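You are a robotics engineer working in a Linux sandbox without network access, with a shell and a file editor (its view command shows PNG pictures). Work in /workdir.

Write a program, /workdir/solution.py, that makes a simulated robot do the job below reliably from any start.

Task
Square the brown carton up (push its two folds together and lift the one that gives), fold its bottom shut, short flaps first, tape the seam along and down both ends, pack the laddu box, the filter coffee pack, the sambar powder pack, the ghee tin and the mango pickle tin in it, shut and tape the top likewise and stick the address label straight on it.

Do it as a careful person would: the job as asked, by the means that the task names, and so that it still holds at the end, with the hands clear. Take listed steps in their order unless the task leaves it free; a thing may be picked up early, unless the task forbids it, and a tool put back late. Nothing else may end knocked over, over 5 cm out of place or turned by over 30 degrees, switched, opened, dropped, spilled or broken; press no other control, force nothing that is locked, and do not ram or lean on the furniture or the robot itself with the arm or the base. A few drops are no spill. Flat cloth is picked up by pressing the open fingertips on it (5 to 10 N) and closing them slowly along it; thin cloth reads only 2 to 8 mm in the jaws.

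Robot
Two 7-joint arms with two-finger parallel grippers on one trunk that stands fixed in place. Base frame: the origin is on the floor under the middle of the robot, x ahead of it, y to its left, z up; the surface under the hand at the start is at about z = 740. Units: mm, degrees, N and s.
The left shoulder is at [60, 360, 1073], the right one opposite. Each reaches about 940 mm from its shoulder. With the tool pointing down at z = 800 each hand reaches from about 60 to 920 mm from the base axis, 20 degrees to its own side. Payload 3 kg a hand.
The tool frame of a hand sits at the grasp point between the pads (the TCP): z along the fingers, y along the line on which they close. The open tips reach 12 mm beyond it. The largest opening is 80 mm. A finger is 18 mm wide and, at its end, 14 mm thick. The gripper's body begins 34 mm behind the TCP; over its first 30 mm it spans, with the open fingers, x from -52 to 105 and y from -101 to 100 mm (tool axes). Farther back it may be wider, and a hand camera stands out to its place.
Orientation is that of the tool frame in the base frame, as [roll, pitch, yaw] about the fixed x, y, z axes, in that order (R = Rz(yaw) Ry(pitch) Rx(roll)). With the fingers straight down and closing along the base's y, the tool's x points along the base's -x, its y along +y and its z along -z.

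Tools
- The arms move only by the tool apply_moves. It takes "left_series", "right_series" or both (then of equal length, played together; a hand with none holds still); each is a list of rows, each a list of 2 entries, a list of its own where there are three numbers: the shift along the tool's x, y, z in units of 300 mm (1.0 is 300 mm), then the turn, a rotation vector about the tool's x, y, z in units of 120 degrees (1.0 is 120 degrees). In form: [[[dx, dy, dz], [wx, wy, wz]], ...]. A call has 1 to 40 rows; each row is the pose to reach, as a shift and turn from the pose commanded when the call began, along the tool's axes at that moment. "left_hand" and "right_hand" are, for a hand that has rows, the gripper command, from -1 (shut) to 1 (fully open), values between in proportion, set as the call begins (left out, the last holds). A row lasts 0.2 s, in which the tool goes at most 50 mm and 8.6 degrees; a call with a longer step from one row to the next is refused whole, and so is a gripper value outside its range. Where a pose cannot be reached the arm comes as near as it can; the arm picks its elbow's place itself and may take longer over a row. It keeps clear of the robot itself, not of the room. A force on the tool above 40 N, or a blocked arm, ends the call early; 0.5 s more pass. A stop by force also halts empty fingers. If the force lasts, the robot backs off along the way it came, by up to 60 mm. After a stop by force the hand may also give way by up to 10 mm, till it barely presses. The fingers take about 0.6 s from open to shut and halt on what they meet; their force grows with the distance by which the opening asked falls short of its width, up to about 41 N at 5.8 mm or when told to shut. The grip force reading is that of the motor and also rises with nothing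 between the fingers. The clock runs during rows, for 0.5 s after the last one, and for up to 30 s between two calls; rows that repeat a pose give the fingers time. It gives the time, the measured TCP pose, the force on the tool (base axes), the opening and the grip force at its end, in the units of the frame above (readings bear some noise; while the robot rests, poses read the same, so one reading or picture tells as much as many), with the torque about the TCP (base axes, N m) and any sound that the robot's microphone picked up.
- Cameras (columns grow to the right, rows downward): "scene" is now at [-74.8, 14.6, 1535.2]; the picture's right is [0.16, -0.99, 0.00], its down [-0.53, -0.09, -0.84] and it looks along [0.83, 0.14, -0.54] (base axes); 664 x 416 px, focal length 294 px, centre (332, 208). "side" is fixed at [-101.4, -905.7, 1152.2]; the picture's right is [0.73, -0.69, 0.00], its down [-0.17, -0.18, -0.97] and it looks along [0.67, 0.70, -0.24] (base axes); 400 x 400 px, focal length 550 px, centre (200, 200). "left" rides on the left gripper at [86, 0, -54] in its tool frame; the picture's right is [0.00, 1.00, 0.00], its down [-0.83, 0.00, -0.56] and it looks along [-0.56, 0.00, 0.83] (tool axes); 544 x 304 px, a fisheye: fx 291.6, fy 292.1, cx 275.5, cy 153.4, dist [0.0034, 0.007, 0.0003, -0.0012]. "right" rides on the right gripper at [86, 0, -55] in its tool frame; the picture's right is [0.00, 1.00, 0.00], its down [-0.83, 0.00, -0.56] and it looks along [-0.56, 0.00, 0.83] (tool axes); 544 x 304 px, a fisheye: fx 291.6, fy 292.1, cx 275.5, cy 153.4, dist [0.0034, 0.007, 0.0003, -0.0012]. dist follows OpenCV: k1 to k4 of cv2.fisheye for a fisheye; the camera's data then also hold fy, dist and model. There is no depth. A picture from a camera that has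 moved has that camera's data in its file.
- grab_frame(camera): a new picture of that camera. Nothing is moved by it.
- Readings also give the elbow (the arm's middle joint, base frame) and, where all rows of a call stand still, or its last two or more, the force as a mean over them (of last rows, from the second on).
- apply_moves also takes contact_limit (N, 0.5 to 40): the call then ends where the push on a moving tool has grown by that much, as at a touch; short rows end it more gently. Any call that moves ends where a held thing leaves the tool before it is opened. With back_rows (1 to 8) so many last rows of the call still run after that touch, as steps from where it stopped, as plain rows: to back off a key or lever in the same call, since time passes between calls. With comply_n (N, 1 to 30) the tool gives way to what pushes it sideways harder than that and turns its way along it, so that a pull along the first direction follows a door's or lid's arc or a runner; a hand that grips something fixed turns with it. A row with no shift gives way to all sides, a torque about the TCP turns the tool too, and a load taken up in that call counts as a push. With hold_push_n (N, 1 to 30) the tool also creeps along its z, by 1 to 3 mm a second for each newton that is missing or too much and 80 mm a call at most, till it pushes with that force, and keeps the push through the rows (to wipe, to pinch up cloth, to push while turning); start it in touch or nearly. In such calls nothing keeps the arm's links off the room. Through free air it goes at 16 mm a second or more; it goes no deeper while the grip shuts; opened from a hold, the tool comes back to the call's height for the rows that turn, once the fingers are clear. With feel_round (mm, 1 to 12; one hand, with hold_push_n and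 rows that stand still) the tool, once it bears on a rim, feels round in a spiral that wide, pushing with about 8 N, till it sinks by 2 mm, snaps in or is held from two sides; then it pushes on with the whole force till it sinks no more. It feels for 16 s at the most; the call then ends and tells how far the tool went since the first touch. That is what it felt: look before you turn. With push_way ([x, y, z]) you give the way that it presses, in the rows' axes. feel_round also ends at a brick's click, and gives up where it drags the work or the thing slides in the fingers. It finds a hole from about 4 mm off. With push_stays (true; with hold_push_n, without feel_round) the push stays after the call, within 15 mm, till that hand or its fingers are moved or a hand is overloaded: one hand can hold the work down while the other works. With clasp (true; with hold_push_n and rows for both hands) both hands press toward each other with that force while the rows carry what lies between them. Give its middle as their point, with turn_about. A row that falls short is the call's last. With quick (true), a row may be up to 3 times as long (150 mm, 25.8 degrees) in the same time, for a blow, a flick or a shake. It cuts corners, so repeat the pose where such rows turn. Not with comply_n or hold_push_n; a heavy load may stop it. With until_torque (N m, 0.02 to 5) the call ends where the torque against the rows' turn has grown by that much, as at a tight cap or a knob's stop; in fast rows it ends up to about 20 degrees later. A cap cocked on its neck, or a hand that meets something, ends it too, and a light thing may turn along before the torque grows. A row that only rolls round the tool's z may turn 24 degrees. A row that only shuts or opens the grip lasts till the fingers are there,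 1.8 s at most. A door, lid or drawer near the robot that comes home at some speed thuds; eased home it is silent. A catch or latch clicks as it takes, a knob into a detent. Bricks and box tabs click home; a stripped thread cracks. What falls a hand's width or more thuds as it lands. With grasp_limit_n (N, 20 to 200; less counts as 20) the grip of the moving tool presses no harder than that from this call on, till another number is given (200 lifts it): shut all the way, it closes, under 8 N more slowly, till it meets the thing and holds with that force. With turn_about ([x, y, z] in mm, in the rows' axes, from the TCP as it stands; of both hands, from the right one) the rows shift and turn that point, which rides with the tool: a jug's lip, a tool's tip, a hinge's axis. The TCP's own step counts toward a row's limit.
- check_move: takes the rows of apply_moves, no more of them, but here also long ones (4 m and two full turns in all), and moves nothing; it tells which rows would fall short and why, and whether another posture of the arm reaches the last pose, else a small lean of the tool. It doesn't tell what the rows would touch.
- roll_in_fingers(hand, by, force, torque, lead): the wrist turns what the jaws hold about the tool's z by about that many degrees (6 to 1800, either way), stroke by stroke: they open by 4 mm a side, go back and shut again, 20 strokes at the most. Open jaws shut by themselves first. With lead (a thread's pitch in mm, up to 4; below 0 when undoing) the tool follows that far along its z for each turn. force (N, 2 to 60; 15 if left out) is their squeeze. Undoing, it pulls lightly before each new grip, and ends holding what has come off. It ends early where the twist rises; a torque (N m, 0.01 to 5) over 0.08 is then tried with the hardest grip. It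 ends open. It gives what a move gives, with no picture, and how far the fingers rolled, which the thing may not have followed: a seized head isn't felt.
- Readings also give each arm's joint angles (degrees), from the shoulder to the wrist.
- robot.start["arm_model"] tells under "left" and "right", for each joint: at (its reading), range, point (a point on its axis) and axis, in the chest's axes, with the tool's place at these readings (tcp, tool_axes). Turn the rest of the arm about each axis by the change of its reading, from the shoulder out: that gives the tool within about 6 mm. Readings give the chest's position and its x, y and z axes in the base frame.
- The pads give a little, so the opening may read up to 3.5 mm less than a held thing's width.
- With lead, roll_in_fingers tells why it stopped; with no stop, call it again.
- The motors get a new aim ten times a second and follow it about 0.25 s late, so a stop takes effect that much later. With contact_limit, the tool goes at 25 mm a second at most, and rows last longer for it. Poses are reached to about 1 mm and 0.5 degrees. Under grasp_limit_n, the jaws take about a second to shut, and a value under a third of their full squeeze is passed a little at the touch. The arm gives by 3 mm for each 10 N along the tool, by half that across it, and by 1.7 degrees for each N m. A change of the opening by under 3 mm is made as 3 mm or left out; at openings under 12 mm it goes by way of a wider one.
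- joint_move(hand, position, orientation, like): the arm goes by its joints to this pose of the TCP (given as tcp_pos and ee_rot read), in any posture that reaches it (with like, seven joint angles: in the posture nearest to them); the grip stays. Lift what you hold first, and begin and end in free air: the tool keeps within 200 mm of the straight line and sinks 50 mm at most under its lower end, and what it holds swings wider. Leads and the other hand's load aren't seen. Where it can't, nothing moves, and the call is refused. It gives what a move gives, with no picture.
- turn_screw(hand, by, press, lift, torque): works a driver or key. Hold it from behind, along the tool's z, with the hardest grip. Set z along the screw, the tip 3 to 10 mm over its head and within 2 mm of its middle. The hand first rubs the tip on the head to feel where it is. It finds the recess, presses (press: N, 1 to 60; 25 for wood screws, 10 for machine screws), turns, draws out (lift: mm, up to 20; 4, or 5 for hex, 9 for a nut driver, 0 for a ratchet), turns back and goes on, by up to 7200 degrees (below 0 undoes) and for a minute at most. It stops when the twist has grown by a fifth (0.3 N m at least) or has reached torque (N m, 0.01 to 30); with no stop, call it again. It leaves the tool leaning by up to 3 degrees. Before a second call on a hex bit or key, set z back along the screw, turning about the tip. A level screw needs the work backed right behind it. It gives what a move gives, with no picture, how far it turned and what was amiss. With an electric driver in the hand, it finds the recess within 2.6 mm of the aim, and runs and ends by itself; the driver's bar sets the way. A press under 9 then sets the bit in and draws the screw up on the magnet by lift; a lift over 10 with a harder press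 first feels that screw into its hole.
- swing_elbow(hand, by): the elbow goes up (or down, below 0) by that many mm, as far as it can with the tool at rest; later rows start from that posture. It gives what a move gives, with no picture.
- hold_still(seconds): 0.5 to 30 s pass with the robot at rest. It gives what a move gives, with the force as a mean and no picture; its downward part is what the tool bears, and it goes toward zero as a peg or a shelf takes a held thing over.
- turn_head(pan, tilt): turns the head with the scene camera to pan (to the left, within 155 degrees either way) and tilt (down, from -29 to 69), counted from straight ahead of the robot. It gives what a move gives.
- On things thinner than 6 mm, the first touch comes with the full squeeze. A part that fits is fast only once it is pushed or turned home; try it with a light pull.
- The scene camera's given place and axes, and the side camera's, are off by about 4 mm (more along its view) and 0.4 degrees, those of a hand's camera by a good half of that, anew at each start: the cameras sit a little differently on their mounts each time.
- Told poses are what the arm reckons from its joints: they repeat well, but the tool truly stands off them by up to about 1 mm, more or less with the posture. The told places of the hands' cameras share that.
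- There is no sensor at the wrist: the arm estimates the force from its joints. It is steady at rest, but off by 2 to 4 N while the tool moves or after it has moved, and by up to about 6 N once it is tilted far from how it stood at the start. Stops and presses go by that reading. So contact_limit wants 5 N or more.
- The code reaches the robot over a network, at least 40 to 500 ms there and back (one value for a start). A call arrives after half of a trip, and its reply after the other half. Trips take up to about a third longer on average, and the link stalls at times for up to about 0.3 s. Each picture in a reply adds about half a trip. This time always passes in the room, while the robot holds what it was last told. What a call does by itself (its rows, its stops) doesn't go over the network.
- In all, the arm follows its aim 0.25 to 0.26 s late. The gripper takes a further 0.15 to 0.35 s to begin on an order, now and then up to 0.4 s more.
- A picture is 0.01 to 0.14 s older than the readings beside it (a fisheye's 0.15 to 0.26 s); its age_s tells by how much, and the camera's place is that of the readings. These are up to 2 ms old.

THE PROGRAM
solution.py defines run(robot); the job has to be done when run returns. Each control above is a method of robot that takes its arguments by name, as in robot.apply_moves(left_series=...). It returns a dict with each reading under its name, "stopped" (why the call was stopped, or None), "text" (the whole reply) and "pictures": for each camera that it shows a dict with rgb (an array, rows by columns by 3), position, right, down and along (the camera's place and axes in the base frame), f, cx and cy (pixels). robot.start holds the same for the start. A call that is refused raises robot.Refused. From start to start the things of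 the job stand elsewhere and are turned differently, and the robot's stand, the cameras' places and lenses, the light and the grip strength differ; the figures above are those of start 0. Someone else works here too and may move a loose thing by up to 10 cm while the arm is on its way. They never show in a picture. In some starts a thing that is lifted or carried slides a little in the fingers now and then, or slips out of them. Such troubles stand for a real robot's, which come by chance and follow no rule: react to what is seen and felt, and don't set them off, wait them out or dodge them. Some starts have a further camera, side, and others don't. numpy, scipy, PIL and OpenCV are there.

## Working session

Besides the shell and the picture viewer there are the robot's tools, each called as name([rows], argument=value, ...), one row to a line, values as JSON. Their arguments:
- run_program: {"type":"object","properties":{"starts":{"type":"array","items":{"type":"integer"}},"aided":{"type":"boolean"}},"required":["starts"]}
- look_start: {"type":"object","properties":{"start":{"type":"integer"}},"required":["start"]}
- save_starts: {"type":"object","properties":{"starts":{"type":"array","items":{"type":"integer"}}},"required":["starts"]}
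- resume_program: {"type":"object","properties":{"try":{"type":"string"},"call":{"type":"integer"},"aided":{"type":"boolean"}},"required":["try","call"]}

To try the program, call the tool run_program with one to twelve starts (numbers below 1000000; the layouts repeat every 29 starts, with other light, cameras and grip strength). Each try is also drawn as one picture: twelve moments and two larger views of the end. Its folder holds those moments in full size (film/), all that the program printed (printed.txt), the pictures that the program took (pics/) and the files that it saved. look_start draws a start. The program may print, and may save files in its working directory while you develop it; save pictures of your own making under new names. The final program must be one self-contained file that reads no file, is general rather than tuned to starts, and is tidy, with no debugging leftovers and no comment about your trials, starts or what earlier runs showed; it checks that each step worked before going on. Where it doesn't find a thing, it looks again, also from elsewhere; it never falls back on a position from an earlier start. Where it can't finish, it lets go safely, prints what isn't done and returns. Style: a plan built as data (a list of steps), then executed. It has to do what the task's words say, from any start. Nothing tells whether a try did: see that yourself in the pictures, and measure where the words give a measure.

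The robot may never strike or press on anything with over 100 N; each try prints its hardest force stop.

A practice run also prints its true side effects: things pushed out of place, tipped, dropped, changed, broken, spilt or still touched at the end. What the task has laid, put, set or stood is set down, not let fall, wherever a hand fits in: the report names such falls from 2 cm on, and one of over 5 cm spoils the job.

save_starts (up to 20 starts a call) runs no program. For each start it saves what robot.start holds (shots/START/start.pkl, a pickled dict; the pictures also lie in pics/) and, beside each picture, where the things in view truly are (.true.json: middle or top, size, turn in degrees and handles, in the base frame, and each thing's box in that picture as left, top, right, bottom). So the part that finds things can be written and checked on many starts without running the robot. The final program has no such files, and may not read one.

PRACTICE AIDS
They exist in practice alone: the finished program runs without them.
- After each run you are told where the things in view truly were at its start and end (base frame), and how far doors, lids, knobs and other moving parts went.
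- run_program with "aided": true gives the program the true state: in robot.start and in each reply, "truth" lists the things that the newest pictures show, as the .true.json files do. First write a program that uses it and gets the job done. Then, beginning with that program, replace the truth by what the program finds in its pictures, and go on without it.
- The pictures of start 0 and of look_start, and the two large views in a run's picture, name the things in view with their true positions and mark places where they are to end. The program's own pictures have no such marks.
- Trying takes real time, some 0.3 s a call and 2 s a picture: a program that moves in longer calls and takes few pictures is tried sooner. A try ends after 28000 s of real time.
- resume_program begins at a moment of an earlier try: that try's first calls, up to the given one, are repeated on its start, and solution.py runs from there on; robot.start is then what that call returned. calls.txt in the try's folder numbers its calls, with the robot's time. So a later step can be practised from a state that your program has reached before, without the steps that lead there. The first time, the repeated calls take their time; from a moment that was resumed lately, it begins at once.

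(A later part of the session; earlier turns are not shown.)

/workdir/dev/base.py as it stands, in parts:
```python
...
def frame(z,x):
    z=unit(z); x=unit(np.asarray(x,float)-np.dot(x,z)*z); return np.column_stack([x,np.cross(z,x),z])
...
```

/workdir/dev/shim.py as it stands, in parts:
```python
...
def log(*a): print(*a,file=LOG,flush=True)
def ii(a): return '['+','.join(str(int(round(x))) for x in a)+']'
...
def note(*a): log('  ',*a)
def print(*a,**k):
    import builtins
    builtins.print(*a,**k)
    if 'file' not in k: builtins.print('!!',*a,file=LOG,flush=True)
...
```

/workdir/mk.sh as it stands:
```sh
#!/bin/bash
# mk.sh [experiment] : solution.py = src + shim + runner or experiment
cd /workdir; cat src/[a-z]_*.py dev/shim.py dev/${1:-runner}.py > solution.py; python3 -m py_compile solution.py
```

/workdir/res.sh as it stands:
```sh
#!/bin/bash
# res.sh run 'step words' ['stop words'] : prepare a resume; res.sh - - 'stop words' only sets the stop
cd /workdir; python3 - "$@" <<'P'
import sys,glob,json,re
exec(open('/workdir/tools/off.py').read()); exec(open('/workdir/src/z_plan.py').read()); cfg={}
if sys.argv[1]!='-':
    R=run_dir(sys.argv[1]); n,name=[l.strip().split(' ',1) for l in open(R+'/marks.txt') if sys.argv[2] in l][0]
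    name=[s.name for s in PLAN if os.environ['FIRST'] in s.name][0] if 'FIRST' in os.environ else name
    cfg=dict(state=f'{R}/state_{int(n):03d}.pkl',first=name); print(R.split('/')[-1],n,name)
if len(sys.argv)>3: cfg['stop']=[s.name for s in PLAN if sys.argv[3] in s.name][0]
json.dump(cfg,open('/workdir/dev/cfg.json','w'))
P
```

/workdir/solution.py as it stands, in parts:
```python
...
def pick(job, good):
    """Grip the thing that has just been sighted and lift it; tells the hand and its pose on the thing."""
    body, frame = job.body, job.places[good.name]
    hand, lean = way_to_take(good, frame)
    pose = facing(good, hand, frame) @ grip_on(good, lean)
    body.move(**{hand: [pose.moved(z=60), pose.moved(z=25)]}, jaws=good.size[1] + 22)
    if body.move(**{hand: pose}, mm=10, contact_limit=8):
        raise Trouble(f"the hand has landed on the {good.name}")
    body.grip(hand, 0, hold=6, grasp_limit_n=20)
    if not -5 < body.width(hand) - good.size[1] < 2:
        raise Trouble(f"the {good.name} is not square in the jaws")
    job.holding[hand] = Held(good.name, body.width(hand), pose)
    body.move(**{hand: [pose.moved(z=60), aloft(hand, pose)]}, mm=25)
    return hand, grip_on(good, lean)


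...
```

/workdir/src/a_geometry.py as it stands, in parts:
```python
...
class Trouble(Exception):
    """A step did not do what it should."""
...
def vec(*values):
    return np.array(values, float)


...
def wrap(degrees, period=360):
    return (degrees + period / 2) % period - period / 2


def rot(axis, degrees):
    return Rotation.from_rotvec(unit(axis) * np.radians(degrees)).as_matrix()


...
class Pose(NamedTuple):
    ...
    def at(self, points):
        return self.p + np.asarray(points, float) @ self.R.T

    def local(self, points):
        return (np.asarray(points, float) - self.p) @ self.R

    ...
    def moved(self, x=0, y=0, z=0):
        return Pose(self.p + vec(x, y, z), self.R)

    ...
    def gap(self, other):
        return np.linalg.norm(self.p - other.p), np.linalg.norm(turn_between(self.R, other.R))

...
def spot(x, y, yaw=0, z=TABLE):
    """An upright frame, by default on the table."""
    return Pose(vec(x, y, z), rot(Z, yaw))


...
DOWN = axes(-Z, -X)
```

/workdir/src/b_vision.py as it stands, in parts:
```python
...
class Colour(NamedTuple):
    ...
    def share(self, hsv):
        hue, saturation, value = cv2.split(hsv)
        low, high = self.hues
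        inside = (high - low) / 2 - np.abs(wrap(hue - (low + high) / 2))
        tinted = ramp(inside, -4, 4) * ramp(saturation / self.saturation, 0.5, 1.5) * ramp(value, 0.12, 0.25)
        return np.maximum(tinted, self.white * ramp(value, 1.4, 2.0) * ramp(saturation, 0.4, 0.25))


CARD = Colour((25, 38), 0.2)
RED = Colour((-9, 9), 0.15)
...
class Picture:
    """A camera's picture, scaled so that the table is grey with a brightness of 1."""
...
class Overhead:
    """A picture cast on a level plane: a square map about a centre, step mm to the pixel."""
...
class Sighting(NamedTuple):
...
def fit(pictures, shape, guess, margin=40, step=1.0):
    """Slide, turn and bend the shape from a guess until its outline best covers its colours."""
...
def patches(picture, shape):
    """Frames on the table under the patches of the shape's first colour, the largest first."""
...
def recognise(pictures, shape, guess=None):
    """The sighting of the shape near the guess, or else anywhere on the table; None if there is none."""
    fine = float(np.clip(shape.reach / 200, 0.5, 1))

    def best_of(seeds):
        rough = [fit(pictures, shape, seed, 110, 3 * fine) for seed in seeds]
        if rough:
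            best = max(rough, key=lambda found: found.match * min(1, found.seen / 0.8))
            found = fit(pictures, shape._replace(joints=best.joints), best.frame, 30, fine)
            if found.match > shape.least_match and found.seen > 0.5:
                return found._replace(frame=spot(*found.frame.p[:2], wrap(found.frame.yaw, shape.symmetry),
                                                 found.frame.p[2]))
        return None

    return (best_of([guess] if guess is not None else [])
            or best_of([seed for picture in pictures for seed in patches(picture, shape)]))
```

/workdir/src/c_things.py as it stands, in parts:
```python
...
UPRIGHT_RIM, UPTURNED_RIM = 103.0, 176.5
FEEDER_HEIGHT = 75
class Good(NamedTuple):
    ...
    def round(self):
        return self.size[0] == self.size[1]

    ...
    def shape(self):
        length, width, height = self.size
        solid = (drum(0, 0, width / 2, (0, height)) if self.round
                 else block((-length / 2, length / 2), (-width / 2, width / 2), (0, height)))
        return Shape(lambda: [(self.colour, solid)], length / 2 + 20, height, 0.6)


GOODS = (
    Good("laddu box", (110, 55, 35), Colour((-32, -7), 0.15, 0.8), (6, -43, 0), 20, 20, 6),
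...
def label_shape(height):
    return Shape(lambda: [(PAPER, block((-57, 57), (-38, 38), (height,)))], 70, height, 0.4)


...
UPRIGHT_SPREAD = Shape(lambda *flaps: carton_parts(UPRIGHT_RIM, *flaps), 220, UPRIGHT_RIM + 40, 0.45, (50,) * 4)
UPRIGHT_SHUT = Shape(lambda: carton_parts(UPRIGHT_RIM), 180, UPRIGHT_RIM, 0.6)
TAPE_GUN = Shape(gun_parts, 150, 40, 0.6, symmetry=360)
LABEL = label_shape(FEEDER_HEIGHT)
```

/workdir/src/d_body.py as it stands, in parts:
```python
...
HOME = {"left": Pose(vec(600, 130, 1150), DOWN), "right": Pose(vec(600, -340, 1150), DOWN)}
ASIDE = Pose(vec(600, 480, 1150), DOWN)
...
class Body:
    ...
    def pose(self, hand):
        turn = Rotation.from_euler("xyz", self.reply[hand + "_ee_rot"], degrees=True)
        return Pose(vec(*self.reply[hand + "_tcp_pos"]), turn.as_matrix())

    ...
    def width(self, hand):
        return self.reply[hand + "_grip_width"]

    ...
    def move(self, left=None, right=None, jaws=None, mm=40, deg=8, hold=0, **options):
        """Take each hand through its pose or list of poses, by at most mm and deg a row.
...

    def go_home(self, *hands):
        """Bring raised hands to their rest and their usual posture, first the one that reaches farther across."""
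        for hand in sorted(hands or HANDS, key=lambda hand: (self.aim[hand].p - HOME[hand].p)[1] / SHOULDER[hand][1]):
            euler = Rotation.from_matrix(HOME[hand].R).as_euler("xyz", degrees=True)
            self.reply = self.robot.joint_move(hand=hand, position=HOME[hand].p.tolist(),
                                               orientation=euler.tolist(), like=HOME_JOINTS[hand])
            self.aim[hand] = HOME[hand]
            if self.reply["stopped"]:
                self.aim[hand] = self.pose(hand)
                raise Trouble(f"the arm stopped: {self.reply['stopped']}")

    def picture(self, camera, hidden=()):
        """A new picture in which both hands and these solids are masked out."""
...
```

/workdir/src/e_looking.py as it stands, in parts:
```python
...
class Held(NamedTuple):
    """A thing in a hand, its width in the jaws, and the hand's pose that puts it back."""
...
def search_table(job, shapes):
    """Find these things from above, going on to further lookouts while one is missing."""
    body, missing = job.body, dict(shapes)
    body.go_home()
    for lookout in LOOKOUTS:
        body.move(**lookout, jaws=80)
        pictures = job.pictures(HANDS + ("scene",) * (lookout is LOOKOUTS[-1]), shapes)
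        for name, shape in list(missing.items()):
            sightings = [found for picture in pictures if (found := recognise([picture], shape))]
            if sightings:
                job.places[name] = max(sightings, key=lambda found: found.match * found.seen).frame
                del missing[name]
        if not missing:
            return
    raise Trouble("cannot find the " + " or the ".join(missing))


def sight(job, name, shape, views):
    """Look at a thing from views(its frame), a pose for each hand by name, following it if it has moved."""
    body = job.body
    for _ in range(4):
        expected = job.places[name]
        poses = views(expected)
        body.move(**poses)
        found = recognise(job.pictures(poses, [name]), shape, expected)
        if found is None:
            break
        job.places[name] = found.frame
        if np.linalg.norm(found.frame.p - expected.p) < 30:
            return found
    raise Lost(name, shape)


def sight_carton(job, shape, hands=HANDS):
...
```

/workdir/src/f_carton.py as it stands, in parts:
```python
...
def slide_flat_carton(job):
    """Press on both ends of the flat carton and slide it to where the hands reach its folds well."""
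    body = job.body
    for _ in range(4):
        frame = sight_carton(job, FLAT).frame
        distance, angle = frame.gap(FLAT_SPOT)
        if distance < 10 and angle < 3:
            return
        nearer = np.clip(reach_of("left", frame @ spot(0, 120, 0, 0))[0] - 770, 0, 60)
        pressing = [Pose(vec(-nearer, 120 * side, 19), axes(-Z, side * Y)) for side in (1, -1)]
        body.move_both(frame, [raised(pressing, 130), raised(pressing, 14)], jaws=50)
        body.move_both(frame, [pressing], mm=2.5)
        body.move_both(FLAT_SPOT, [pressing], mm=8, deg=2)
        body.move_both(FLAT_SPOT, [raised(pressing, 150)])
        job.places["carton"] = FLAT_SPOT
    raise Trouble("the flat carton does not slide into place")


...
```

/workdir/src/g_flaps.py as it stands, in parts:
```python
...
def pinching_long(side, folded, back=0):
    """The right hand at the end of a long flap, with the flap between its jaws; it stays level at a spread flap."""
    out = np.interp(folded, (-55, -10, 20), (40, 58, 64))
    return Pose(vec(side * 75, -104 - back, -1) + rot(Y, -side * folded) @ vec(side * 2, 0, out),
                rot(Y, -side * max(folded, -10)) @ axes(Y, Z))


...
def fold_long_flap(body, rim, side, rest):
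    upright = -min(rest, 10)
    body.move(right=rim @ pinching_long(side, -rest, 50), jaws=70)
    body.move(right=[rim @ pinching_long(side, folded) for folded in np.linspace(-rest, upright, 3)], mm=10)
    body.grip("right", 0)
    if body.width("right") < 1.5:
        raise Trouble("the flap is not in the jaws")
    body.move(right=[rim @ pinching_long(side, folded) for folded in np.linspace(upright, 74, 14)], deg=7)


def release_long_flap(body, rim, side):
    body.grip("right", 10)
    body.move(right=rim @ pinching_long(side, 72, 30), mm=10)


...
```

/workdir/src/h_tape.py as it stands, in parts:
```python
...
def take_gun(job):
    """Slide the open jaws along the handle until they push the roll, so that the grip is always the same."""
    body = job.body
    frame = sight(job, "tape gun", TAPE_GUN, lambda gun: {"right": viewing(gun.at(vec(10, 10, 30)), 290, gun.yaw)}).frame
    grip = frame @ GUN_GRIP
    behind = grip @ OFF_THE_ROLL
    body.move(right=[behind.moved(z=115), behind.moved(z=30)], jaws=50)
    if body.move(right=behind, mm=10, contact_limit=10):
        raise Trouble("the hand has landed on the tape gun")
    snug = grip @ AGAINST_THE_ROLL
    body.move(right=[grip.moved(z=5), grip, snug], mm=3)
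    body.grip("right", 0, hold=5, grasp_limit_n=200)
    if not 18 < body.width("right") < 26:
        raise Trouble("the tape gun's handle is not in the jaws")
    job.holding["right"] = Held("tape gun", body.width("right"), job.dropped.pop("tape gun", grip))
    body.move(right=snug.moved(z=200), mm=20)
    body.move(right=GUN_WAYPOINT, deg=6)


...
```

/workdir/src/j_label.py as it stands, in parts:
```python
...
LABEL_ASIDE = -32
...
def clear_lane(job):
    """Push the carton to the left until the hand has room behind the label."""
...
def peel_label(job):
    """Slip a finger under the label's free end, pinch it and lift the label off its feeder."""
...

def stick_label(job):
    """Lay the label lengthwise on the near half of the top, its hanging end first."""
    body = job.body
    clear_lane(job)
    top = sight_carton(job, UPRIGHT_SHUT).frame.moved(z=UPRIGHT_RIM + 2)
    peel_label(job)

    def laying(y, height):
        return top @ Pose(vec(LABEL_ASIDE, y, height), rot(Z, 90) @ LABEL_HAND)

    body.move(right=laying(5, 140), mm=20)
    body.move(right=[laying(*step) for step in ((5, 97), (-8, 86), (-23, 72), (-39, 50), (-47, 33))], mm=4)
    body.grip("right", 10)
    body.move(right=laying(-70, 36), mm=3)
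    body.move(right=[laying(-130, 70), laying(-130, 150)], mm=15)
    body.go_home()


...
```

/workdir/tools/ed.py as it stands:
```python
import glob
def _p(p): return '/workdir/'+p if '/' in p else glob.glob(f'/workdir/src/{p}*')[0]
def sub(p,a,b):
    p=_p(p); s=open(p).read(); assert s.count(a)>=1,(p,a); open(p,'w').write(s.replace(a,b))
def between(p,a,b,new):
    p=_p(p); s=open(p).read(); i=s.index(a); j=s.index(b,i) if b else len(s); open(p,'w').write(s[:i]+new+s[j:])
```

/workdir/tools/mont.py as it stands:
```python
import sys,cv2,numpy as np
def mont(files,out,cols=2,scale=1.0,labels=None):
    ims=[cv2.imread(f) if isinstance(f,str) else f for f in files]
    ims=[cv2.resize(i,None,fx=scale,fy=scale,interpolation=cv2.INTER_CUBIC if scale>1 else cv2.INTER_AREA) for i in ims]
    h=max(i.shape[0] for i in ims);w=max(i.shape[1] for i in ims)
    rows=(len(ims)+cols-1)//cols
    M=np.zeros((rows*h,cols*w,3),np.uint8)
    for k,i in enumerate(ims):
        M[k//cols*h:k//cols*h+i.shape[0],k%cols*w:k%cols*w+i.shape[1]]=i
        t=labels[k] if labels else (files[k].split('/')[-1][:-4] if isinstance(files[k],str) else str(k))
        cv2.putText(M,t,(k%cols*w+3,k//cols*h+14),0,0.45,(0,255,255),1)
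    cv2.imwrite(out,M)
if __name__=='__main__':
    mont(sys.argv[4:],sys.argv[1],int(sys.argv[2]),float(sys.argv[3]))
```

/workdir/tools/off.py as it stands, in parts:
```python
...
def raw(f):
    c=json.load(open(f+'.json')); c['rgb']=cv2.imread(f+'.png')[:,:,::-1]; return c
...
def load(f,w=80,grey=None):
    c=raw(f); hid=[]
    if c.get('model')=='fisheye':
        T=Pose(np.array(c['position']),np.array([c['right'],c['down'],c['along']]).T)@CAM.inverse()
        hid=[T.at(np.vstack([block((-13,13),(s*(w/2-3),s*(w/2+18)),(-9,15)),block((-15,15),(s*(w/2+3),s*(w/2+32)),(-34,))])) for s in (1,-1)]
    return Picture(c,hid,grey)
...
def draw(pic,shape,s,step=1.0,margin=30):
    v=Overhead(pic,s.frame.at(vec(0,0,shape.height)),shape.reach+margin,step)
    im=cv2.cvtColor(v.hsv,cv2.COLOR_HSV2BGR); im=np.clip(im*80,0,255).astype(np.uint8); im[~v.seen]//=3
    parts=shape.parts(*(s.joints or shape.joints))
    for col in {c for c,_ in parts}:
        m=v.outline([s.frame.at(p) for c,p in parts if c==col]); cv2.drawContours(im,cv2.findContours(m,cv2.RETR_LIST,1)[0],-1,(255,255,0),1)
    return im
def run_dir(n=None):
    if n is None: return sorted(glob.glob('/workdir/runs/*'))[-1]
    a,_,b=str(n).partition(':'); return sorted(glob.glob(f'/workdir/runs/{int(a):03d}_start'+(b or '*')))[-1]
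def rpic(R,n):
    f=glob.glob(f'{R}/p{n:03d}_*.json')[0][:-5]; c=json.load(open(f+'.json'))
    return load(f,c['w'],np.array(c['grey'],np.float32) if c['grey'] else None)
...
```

```bash
cd /workdir && cut -c1-700 runs/077_start35/log.txt; grep -l "out of reach" runs/07[45]*/log.txt; grep -h "out of reach" runs/075*/log.txt | sed 's/|.*out of reach//' | cut -c1-200 | head -20
```

```text
start [640.0, -284.0, 939.9] [-90.4, -18.0, -4.3] ["left joints allow a turn about the tool's z of: [160.0, -200.0]"] ['stopped', 'text', 'clock', 'chest position', 'chest axes', 'head pan, tilt', 'truth', 'pictures', 'arm_model']
grip [640.0, -284.3, 941.9] [-90.8, -18.7, -4.3] ["right joints allow a turn about the tool's z of: [10.0, -310.0]"] ['stopped', 'text', 'clock', 'chest position', 'chest axes', 'head pan, tilt', 'truth', 'pictures']
back [635.0, -323.1, 934.9] [-90.1, -16.0, -4.4] ["right joints allow a turn about the tool's z of: [10.0, -320.0]"] ['stopped', 'text', 'clock', 'chest position', 'chest axes', 'head pan, tilt', 'truth', 'pictures']
rest [635.2, -322.9, 935.2] [-90.1, -16.1, -4.3] ["right joints allow a turn about the tool's z of: [10.0, -320.0]"] ['stopped', 'text', 'clock', 'chest position', 'chest axes', 'head pan, tilt', 'truth', 'pictures']
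runs/074_start35/log.txt
runs/074_start36/log.txt
runs/074_start43/log.txt
runs/074_start9/log.txt
runs/075_start33/log.txt
runs/075_start35/log.txt
runs/075_start39/log.txt
#232 L[615,-158,989] e[1,13,144]/1 q[46,68,12,24,-33,101,-102] , approached as far as the arm can: row 20 (row 20: the arm is stretched; short by 13.0 mm and 1.0 degrees)
#236 L[614,-156,1012] e[-2,2,-68]/0 q[49,64,2,26,-24,101,-104] , approached as far as the arm can: row 2 (row 2: the arm is stretched; short by 8.0 mm and 0.0 degrees)
#255 L[615,-160,990] e[1,10,144]/1 q[49,66,2,26,-25,99,-104] , approached as far as the arm can: row 20 (row 20: the arm is stretched; short by 10.0 mm and 1.0 degrees)
#259 L[614,-159,1005] e[0,2,-75]/0 q[53,63,-12,30,-12,97,-106] , approached as far as the arm can: row 2 (row 2: the arm is stretched; short by 15.0 mm and 0.0 degrees)
#278 L[612,-160,989] e[1,13,143]/1 q[48,67,6,25,-27,100,-102] , approached as far as the arm can: row 20 (row 20: the arm is stretched; short by 13.0 mm and 1.0 degrees)
#282 L[611,-159,996] e[-1,1,-83]/0 q[48,66,6,25,-27,101,-102] , approached as far as the arm can: row 1 (row 1: the arm is stretched; short by 8.0 mm and 0.0 degrees)
#301 L[612,-158,990] e[4,25,144]/3 q[49,65,1,28,-22,99,-101] , approached as far as the arm can: row 20 (row 20: the arm is stretched; short by 26.0 mm and 3.0 degrees)
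#305 L[611,-157,1004] e[-2,1,-75]/0 q[49,65,0,25,-22,101,-102] , approached as far as the arm can: row 2 (row 2: the arm is stretched; short by 15.0 mm and 0.0 degrees)
#75 R[640,-284,942] e[2,-1,7]/3 F[-3,-2,6] w8.8 , approached as far as the arm can: row 1 (row 1: the arm can't take that pose from this posture; short by 0.0 mm and 3.0 degrees)
#66 (lF[2,0,11]) R[663,-288,942] e[0,-1,7]/3 w9.0 , approached as far as the arm can: row 1 (row 1: the arm can't take that pose from this posture; short by 0.0 mm and 3.0 degrees)
#75 R[636,-285,943] e[2,-1,8]/1 w9.8 , approached as far as the arm can: row 1 (row 1: the arm can't take that pose from this posture; short by 0.0 mm and 3.0 degrees)
```

```bash
cd /workdir && python3 tools/matches.py 74 75 | head -20; cat > /tmp/e.py <<'E'
exec(open('/workdir/tools/ed.py').read())
sub('d_body','''    def go_home(self''','''    def take_stock(self, hand):
        """With the hand in free air: a stop or a hard push may have shifted the pose that the robot counts from."""
        if max(np.divide(self.aim[hand].gap(self.pose(hand)), (3, 1.2))) > 1:
            self.aim[hand] = self.pose(hand)

    def go_home(self''')
sub('e_looking','''        body.move(**poses)
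''','''        body.move(**poses)
        for hand in poses:
            body.take_stock(hand)
''')
sub('g_flaps','np.linspace(upright, 74, 14)','np.linspace(upright, 72, 14)')
sub('g_flaps','pinching_long(side, 72, 30)','pinching_long(side, 71, 30)')
sub('f_carton','- 770, 0, 60)','- 770, 35, 60)')
sub('i_goods','''    job.holding[hand] = Held(good.name''','''    gripped = fit([body.picture(hand)], good.shape, frame, 60, 0.5)
    note('gripped', frame.local(gripped.frame.p), round(gripped.match, 2), round(gripped.seen, 2))
    if gripped.match < 0.3 or np.linalg.norm(gripped.frame.p - frame.p) > 12:
        raise Trouble(f"the {good.name} is not gripped by its middle")
    job.holding[hand] = Held(good.name''')
sub('h_tape','''    if not 18 < body.width("right") < 26:
        raise Trouble("the tape gun's handle is not in the jaws")
''','''    under_camera = RED.share(cv2.cvtColor(body.picture("right").rgb[:20], cv2.COLOR_RGB2HSV)).mean()
    note('handle', under_camera)
    if not 18 < body.width("right") < 26 or under_camera < 0.2:
        raise Trouble("the tape gun is not gripped next to its roll")
''')
between('j_label','def stick_label','def laying','''def sight_stuck_label(job):
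    """The frames of the carton and of the label on its top."""
    found = sight_carton(job, UPRIGHT_SHUT)
    label = fit(found.pictures, STUCK_LABEL, found.frame @ spot(LABEL_ASIDE, 0, 90, 0))
    note('label', found.frame.local(label.frame.p), wrap(label.frame.yaw - found.frame.yaw, 180), label.match)
    if label.match < STUCK_LABEL.least_match:
        raise Trouble("the label is not on the carton")
    return found.frame, label.frame


def stick_label(job):
    """Lay the label lengthwise on the near half of the top, its hanging end first."""
    body = job.body
    clear_lane(job)
    top = sight_carton(job, UPRIGHT_SHUT).frame.moved(z=STUCK_LABEL.height)
    peel_label(job)

    ''')
between('j_label','''    body.go_home()


def press_label''',None,'''    body.go_home()
    sight_stuck_label(job)


def press_label(job):
    """Dab the label down all over, and see that it lies straight."""
    body = job.body
    _, label = sight_stuck_label(job)
    turn = rot(Z, wrap(label.yaw - 90, 180) + 90) @ DOWN
    dabs = [Pose(label.at(vec(x, 0, STUCK_LABEL.height + 12)), turn) for x in (0, 24, 46, -24, -46)]
    body.move(left=ASIDE, right=dabs[0].moved(z=60), jaws={"right": 34})
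    body.move(right=[dab.moved(z=z) for dab in dabs for z in (12, 2, -4, -4, 12)], mm=5)
    body.move(right=dabs[-1].moved(z=200))
    body.go_home()
    carton, label = sight_stuck_label(job)
    body.move(**HOME, jaws=80)
    if abs(wrap(label.yaw - carton.yaw, 90)) > 6:
        raise Trouble("the label is not straight")
''')
sub('c_things','LABEL = label_shape(FEEDER_HEIGHT)\n','LABEL = label_shape(FEEDER_HEIGHT)\nSTUCK_LABEL = label_shape(UPRIGHT_RIM + 2)\n')
E
python3 /tmp/e.py; cat > /tmp/h.py <<'E'
exec(open('/workdir/tools/off.py').read())
R=run_dir('76:32'); g=np.array(json.load(open(glob.glob(run_dir('75:32')+'/p105_right.json')[0]))['grey'],np.float32)
for n in (1,3,8,12):
    p=Picture(raw(f'{R}/p{n:03d}_right'),(),g); print(n,RED.share(cv2.cvtColor(p.rgb[:20],cv2.COLOR_RGB2HSV)).mean())
E
python3 /tmp/h.py; ./mk.sh; ./res.sh 75:33 'pack the laddu' 'draw'
```

```text
FLAT                                 n= 33 min 0.84 med 0.96 max 0.98
LABEL                                n= 10 min 0.95 med 0.97 max 0.97
TAPE_GUN                             n= 27 min 0.88 med 0.91 max 0.92
TUBE                                 n= 30 min 0.92 med 0.95 max 0.97
UPRIGHT_OPEN                         n= 11 min 0.72 med 0.75 max 0.78
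UPRIGHT_SHUT                         n= 52 min 0.69 med 0.91 max 0.93
UPRIGHT_SPREAD                       n= 88 min 0.52 med 0.82 max 0.96
UPTURNED_OPEN                        n= 30 min 0.67 med 0.70 max 0.75
UPTURNED_SHUT                        n= 39 min 0.77 med 0.89 max 0.93
filter coffee pack                   n= 18 min 0.90 med 0.98 max 0.99
ghee tin                             n= 17 min 0.72 med 0.91 max 0.96
laddu box                            n= 15 min 0.95 med 0.97 max 0.99
mango pickle tin                     n= 16 min 0.81 med 0.86 max 0.89
sambar powder pack                   n= 12 min 0.94 med 0.96 max 0.98
1 0.6397779
3 0.6441995
8 0.64509374
12 0.42397022
075_start33 202 pack the laddu box
```

```bash
cd /workdir && grep -h "see UPRIGHT_SPREAD" runs/07[045]*/log.txt runs/06[46]*/log.txt | grep -o ' m0\.[0-9]*' | sort | uniq -c | head -14 | tr '\n' ' '; echo; grep -h "see UPRIGHT_SHUT" runs/07[45]*/log.txt | grep ' m0\.[67]' | cut -c1-120 | head
```

```text
      1  m0.51       1  m0.52       1  m0.54       1  m0.55       1  m0.57       3  m0.63       1  m0.65       1  m0.66       2  m0.69       2  m0.72       1  m0.73       2  m0.74       2  m0.75       4  m0.76 
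   see UPRIGHT_SHUT [693,70] -3.4  m0.71 s1.00 err[-0.1 -2.1] 0.6 
   see UPRIGHT_SHUT [684,-138] -5.0  m0.71 s1.00 err[ 2.1 -0.8] 0.0 
   see UPRIGHT_SHUT [679,-134] -3.4  m0.79 s1.00 err[0.3 0. ] -0.4 
   see UPRIGHT_SHUT [681,-77] -3.1  m0.72 s1.00 err[-0.9 -0.1] -0.1 
   see UPRIGHT_SHUT [684,85] -3.1  m0.70 s1.00 err[-2.6 -1.8] -0.1 
   see UPRIGHT_SHUT [684,-27] 0.3  m0.70 s1.00 err[-1.2  1.6] 0.3 
   see UPRIGHT_SHUT [675,10] 0.9  m0.72 s1.00 err[-2.9 -0.7] -0.1 
   see UPRIGHT_SHUT [679,-138] -1.1  m0.71 s1.00 err[0.7 0.6] -0.1 
   see UPRIGHT_SHUT [672,-141] -2.9  m0.69 s1.00 err[-1.8 -1.7] 0.1 
   see UPRIGHT_SHUT [676,-84] -6.0  m0.71 s1.00 err[-3.5  0. ] -0.0 
```

resume_program(try="075_start33", call=202, aided=true)

```text
start 33: the program ran to its end; ended at 639 s after 105 calls; force stops 0; side effects: none; picture: runs/078_start33/film.png
truly, at the start (base frame, mm): brown carton middle [671.0, -129.0, 742.0], turned -88.0 degrees; laddu box middle [702.0, 211.0, 757.0], turned -15.0 degrees; brown carton inside top [627.0, -130.0, 818.0], turned -88.0 degrees; filter coffee pack middle [702.0, 62.0, 758.0], turned 18.0 degrees; sambar powder pack middle [828.0, 226.0, 755.0], turned -6.0 degrees; ghee tin middle [804.0, 50.0, 760.0], turned -96.0 degrees; mango pickle tin middle [881.0, 113.0, 760.0], turned -80.0 degrees; address label middle [963.0, -311.0, 815.0], turned -118.0 degrees; brown carton back bottom flap middle [587.0, -281.0, 751.0], turned to 0.0 degrees (shut 90.0, open 0.0); brown carton right bottom flap middle [593.0, -316.0, 744.0], turned to -0.0 degrees (shut 90.0, open 0.0); brown carton back wall middle [676.0, -278.0, 751.0], turned to 178.0 degrees (shut 90.0, open 0.0); brown carton right wall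 middle [677.0, -314.0, 744.0], turned to 2.0 degrees (shut 90.0, open 0.0); brown carton back top flap middle [765.0, -275.0, 751.0], turned to 0.0 degrees (shut 90.0, open 0.0); brown carton right top flap middle [762.0, -311.0, 744.0], turned to -0.0 degrees (shut 90.0, open 0.0); brown carton front bottom flap middle [582.0, -132.0, 742.0], turned to 0.0 degrees (shut 90.0, open 0.0); brown carton left bottom flap middle [585.0, -96.0, 748.0], turned to 0.0 degrees (shut 90.0, open 0.0)
truly, at the end (base frame, mm): brown carton middle [735.0, -211.0, 792.0], turned -105.0 degrees; laddu box middle [656.0, -237.0, 765.0], turned -13.0 degrees; brown carton inside top [661.0, -192.0, 748.0], turned -105.0 degrees; filter coffee pack middle [678.0, -153.0, 765.0], turned -15.0 degrees; sambar powder pack middle [678.0, -158.0, 798.0], turned -14.0 degrees; ghee tin middle [627.0, -227.0, 802.0], turned -95.0 degrees; mango pickle tin middle [684.0, -243.0, 802.0], turned -82.0 degrees; address label middle [963.0, -311.0, 815.0], turned -118.0 degrees; brown carton front top flap middle [764.0, -218.0, 867.0], turned to -50.5 degrees (shut 90.0, open 0.0); brown carton back top flap middle [558.0, -166.0, 867.0], turned to -50.6 degrees (shut 90.0, open 0.0); brown carton right top flap middle [625.0, -330.0, 863.0], turned to -51.8 degrees (shut 90.0, open 0.0); brown carton left top flap middle [696.0, -55.0, 863.0], turned to -51.7 degrees (shut 90.0, open 0.0); brown carton right wall middle [632.0, -301.0, 792.0], turned to 89.3 degrees (shut 90.0, open 0.0); brown carton back wall middle [586.0, -174.0, 792.0], turned to 90.7 degrees (shut 90.0, open 0.0); brown carton left wall middle [689.0, -84.0, 792.0], turned to 89.3 degrees (shut 90.0, open 0.0); brown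 carton right bottom flap middle [642.0, -264.0, 746.0], turned to 89.9 degrees (shut 90.0, open 0.0)
truly, parts that move: brown carton back bottom flap turns from 90 (shut) to 0 (open) degrees: 0 at the start, -0.2 to 90.3 on the way, 90.2 at the end; brown carton right bottom flap turns from 90 (shut) to 0 (open) degrees: -0 at the start, -0 to 115.5 on the way, 89.9 at the end; brown carton back wall turns from 90 (shut) to 0 (open) degrees: 178 at the start, 45 to 178 on the way, 90.7 at the end; brown carton right wall turns from 90 (shut) to 0 (open) degrees: 2 at the start, 2 to 135 on the way, 89.3 at the end; brown carton back top flap turns from 90 (shut) to 0 (open) degrees: 0 at the start, -101.1 to 2.1 on the way, -50.6 at the end; brown carton right top flap turns from 90 (shut) to 0 (open) degrees: -0 at the start, -104 to -0 on the way, -51.8 at the end; brown carton front bottom flap turns from 90 (shut) to 0 (open) degrees: 0 at the start, 0 to 90.3 on the way, 90.2 at the end; brown carton left bottom flap turns from 90 (shut) to 0 (open) degrees: 0 at the start, 0 to 115.6 on the way, 89.9 at the end
Trouble in 'pack the laddu box': the laddu box is not gripped by its middle
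```

```bash
cd /workdir && grep -E "gripped|see |===|stopped|F\[" runs/078_start33/log.txt | cut -c1-150; grep -H "see UPRIGHT_SPREAD" runs/07[045]*/log.txt runs/06[46]*/log.txt | grep ' m0\.6' | cut -c1-150
```

```text
=== pack the laddu box @202 t=452 real=380
   see laddu box [701,210] -16.0  m0.99 s1.00 err[-0.5 -1.7] -1.0 
   gripped [-62.3  -4.9   0. ] 0.97 0.15
!! Trouble in 'pack the laddu box': the laddu box is not gripped by its middle
   see laddu box [641,223] -12.7  m0.93 s1.00 err[-0.  -0.4] -0.7 MOVED 62
   see laddu box [641,222] -12.8  m0.93 s1.00 err[ 0.  -1.3] -0.8 
   gripped [ 0.2 -1.3  0. ] 1.0 0.53
   see UPRIGHT_SPREAD [661,-190] -13.9 [52,59,59,57] m0.92 s0.96 err[1.8 1.6] 0.1 
=== pack the filter coffee pack @237 t=515 real=443
   see filter coffee pack [703,308] -12.4  m0.98 s1.00 err[-0.3 -2.3] -0.4 
   gripped [ 0.1 -1.7  0. ] 0.98 0.55
   see UPRIGHT_SPREAD [662,-190] -14.4 [53,63,59,60] m0.85 s0.97 err[1.  1.2] 0.6 
=== pack the sambar powder pack @254 t=546 real=477
   see sambar powder pack [826,225] -5.8  m0.99 s1.00 err[-1.9 -1.7] 0.2 
   gripped [ 0.8 -1.7  0. ] 0.99 0.57
   see UPRIGHT_SPREAD [661,-193] -14.4 [52,63,56,60] m0.81 s0.97 err[ 1.4 -1.9] 0.6 
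=== pack the ghee tin @271 t=578 real=510
   see ghee tin [736,99] -0.4  m0.94 s1.00 err[2.6 0.4] -84.4 
   gripped [-3.8 -0.4  0. ] 0.97 0.74
   see UPRIGHT_SPREAD [661,-193] -14.3 [51,62,54,59] m0.82 s0.97 err[ 0.9 -1.9] 0.7 
=== pack the mango pickle tin @288 t=607 real=540
   see mango pickle tin [667,113] -7.5  m0.89 s1.00 err[0.8 0.1] 77.5 
   gripped [-2.7 -0.9  0. ] 0.98 0.64
   see UPRIGHT_SPREAD [662,-193] -14.4 [52,61,57,60] m0.83 s0.97 err[ 1.9 -2. ] 0.6 
=== draw the carton to the left @305 t=639 real=568
runs/070_start5/log.txt:   see UPRIGHT_SPREAD [665,-186] -13.9 [57,49,68,49] m0.69 s0.95 err[6.1 2. ] 1.1 
runs/070_start5/log.txt:   see UPRIGHT_SPREAD [672,-186] -14.7 [53,53,65,47] m0.63 s0.95 err[8.6 3.8] 0.3 
runs/070_start5/log.txt:   see UPRIGHT_SPREAD [672,-186] -14.6 [52,56,63,49] m0.66 s0.96 err[8.7 3.1] 0.4 
runs/070_start5/log.txt:   see UPRIGHT_SPREAD [671,-186] -14.7 [52,52,65,48] m0.63 s0.95 err[7.6 3.6] 0.3 
runs/070_start5/log.txt:   see UPRIGHT_SPREAD [668,-190] -14.7 [49,60,54,51] m0.63 s0.97 err[ 6.5 -1.5] 0.3 
runs/070_start5/log.txt:   see UPRIGHT_SPREAD [673,-135] -3.7 [49,60,54,51] m0.65 s1.00 err[ 7.3 -2.2] 1.3 
runs/070_start9/log.txt:   see UPRIGHT_SPREAD [675,-137] -5.8 [53,56,50,55] m0.69 s0.99 err[ 3.4 -6.1] 1.2 
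```

```bash
cd /workdir && grep -B1 "see UPRIGHT_SPREAD" runs/070_start5/log.txt | cut -c1-110; cat > /tmp/v.py <<'E'
exec(open('/workdir/tools/off.py').read())
import re
def calls(R,name):
    L=open(R+'/log.txt').read().splitlines(); out=[]
    for i,l in enumerate(L):
        if l.strip().startswith('see '+name+' ['):
            a=int(re.match(r'#(\d+)',[x for x in L[:i] if x.startswith('#')][-1])[1]); m=re.search(r'\[(\S+),(\S+)\] (\S+)',l)
            ns=[n for n in (a+1,a+2) if glob.glob(f'{R}/p{n:03d}_*.json')]
            out.append((ns,spot(float(m[1]),float(m[2]),float(m[3])),l))
    return out
if __name__=='__main__':
    R=run_dir('70:5'); C=calls(R,'UPRIGHT_SPREAD'); ims=[]
    for ns,F,l in (C[1],C[3]):
        P=[rpic(R,n) for n in ns]; s=fit(P,UPRIGHT_SPREAD,F,30,1); ims.append(draw(P[0],UPRIGHT_SPREAD,s,1,0))
        v=Overhead(P[0],s.frame.at(vec(0,0,143)),220,1); ims.append(cv2.cvtColor((CARD.share(v.hsv)*255*v.seen).astype(np.uint8),cv2.COLOR_GRAY2BGR))
    cv2.imwrite('/tmp/m.png',np.hstack(ims))
E
python3 /tmp/v.py
```

```text
#223 L[626,-61,1073] R[626,-319,1072] | C[733,-206,798]-15t92 btf=-49 ftf=-54 ltf=-53 lw=88 rtf=-53 
   see UPRIGHT_SPREAD [661,-188] -14.6 [55,47,54,51] m0.72 s0.97 err[ 3.4 -1.5] 0.4 
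--
#234 R[623,-249,1085] | C[733,-206,798]-15t92 btf=-49 ftf=-54 ltf=-53 lw=88 rtf=-53 
   see UPRIGHT_SPREAD [665,-186] -13.9 [57,49,68,49] m0.69 s0.95 err[6.1 2. ] 1.1 
--
#250 R[627,-245,1085] | C[737,-207,792]-15t88 btf=-49 ftf=-54 ltf=-53 lw=88 rtf=-53 
   see UPRIGHT_SPREAD [671,-188] -14.6 [51,57,64,48] m0.74 s0.97 err[8.4 1.4] 0.4 
--
#266 R[633,-249,1084] | C[737,-207,792]-15t88 btf=-49 ftf=-54 ltf=-53 lw=88 rtf=-53 
   see UPRIGHT_SPREAD [672,-186] -14.7 [53,53,65,47] m0.63 s0.95 err[8.6 3.8] 0.3 
--
#282 R[634,-245,1085] | C[737,-207,792]-15t88 btf=-49 ftf=-54 ltf=-53 lw=88 rtf=-53 
   see UPRIGHT_SPREAD [672,-186] -14.6 [52,56,63,49] m0.66 s0.96 err[8.7 3.1] 0.4 
--
#298 R[634,-246,1085] | C[737,-207,792]-15t88 btf=-49 ftf=-54 ltf=-53 lw=88 rtf=-53 
   see UPRIGHT_SPREAD [671,-186] -14.7 [52,52,65,48] m0.63 s0.95 err[7.6 3.6] 0.3 
--
#309 L[633,-56,1073] R[633,-314,1072] | C[737,-207,792]-15t88 btf=-49 ftf=-54 ltf=-53 lw=88 rtf=-53 
   see UPRIGHT_SPREAD [668,-190] -14.7 [49,60,54,51] m0.63 s0.97 err[ 6.5 -1.5] 0.3 
--
#317 L[630,-6,1073] R[630,-264,1073] | C[743,-139,792]-5t88 btf=-49 ftf=-54 ltf=-53 lw=88 rtf=-53 
   see UPRIGHT_SPREAD [673,-135] -3.7 [49,60,54,51] m0.65 s1.00 err[ 7.3 -2.2] 1.3 
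```

View /tmp/m.png

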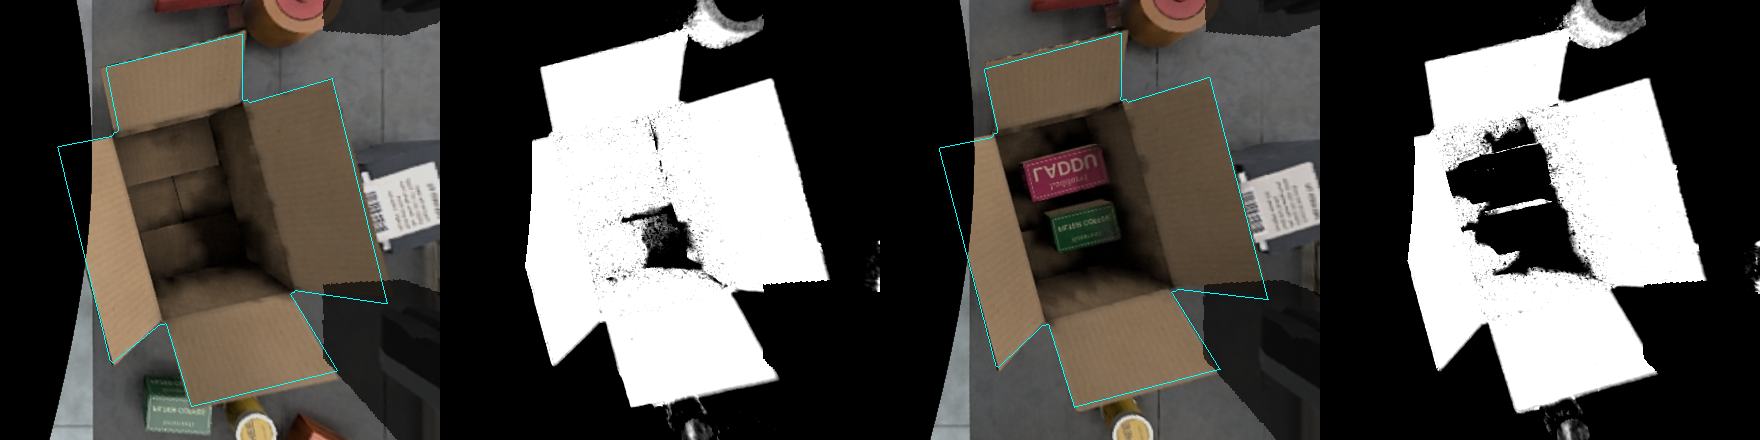

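```bash
cd /workdir && cat > /tmp/e.py <<'E'
exec(open('/workdir/tools/ed.py').read())
between('b_vision','    return (best_of([guess]',None,'''    if guess is not None and (found := best_of([guess])):
        if np.linalg.norm(found.frame.p - guess.p) < 30 and abs(wrap(found.frame.yaw - guess.yaw, shape.symmetry)) < 20:
            return found
    return best_of([guess] * (guess is not None) + [seed for picture in pictures for seed in patches(picture, shape)])
''')
sub('c_things','height, 0.6)\n\n\nGOODS','height, 0.6, symmetry=15 if self.round else 180)\n\n\nGOODS')
sub('i_goods','gripped.match < 0.3 or np.linalg.norm(gripped.frame.p - frame.p) > 12','gripped.match < 0.5 or np.linalg.norm(gripped.frame.p - frame.p) > 11')
E
python3 /tmp/e.py; sed -i 's/^if __name__.*/if 0:/' /tmp/v.py; cat > /tmp/v2.py <<'E'
exec(open('/tmp/v.py').read())
R=run_dir('75:33'); P=[rpic(R,228)]; t=time.time(); s=recognise(P,UPRIGHT_SPREAD,spot(660,-192,-14)); print(ii(s.frame.p),s.frame.yaw,s.joints,s.match,time.time()-t)
E
python3 /tmp/v2.py; ./res.sh -; ./mk.sh
```

```text
[624,-196,740] -38.03739778695456 (np.float64(66.1838571807579), np.float64(63.74508684743651), np.float64(57.3367595946002), np.float64(63.517171641559315)) 0.83786243 1.486398696899414
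```

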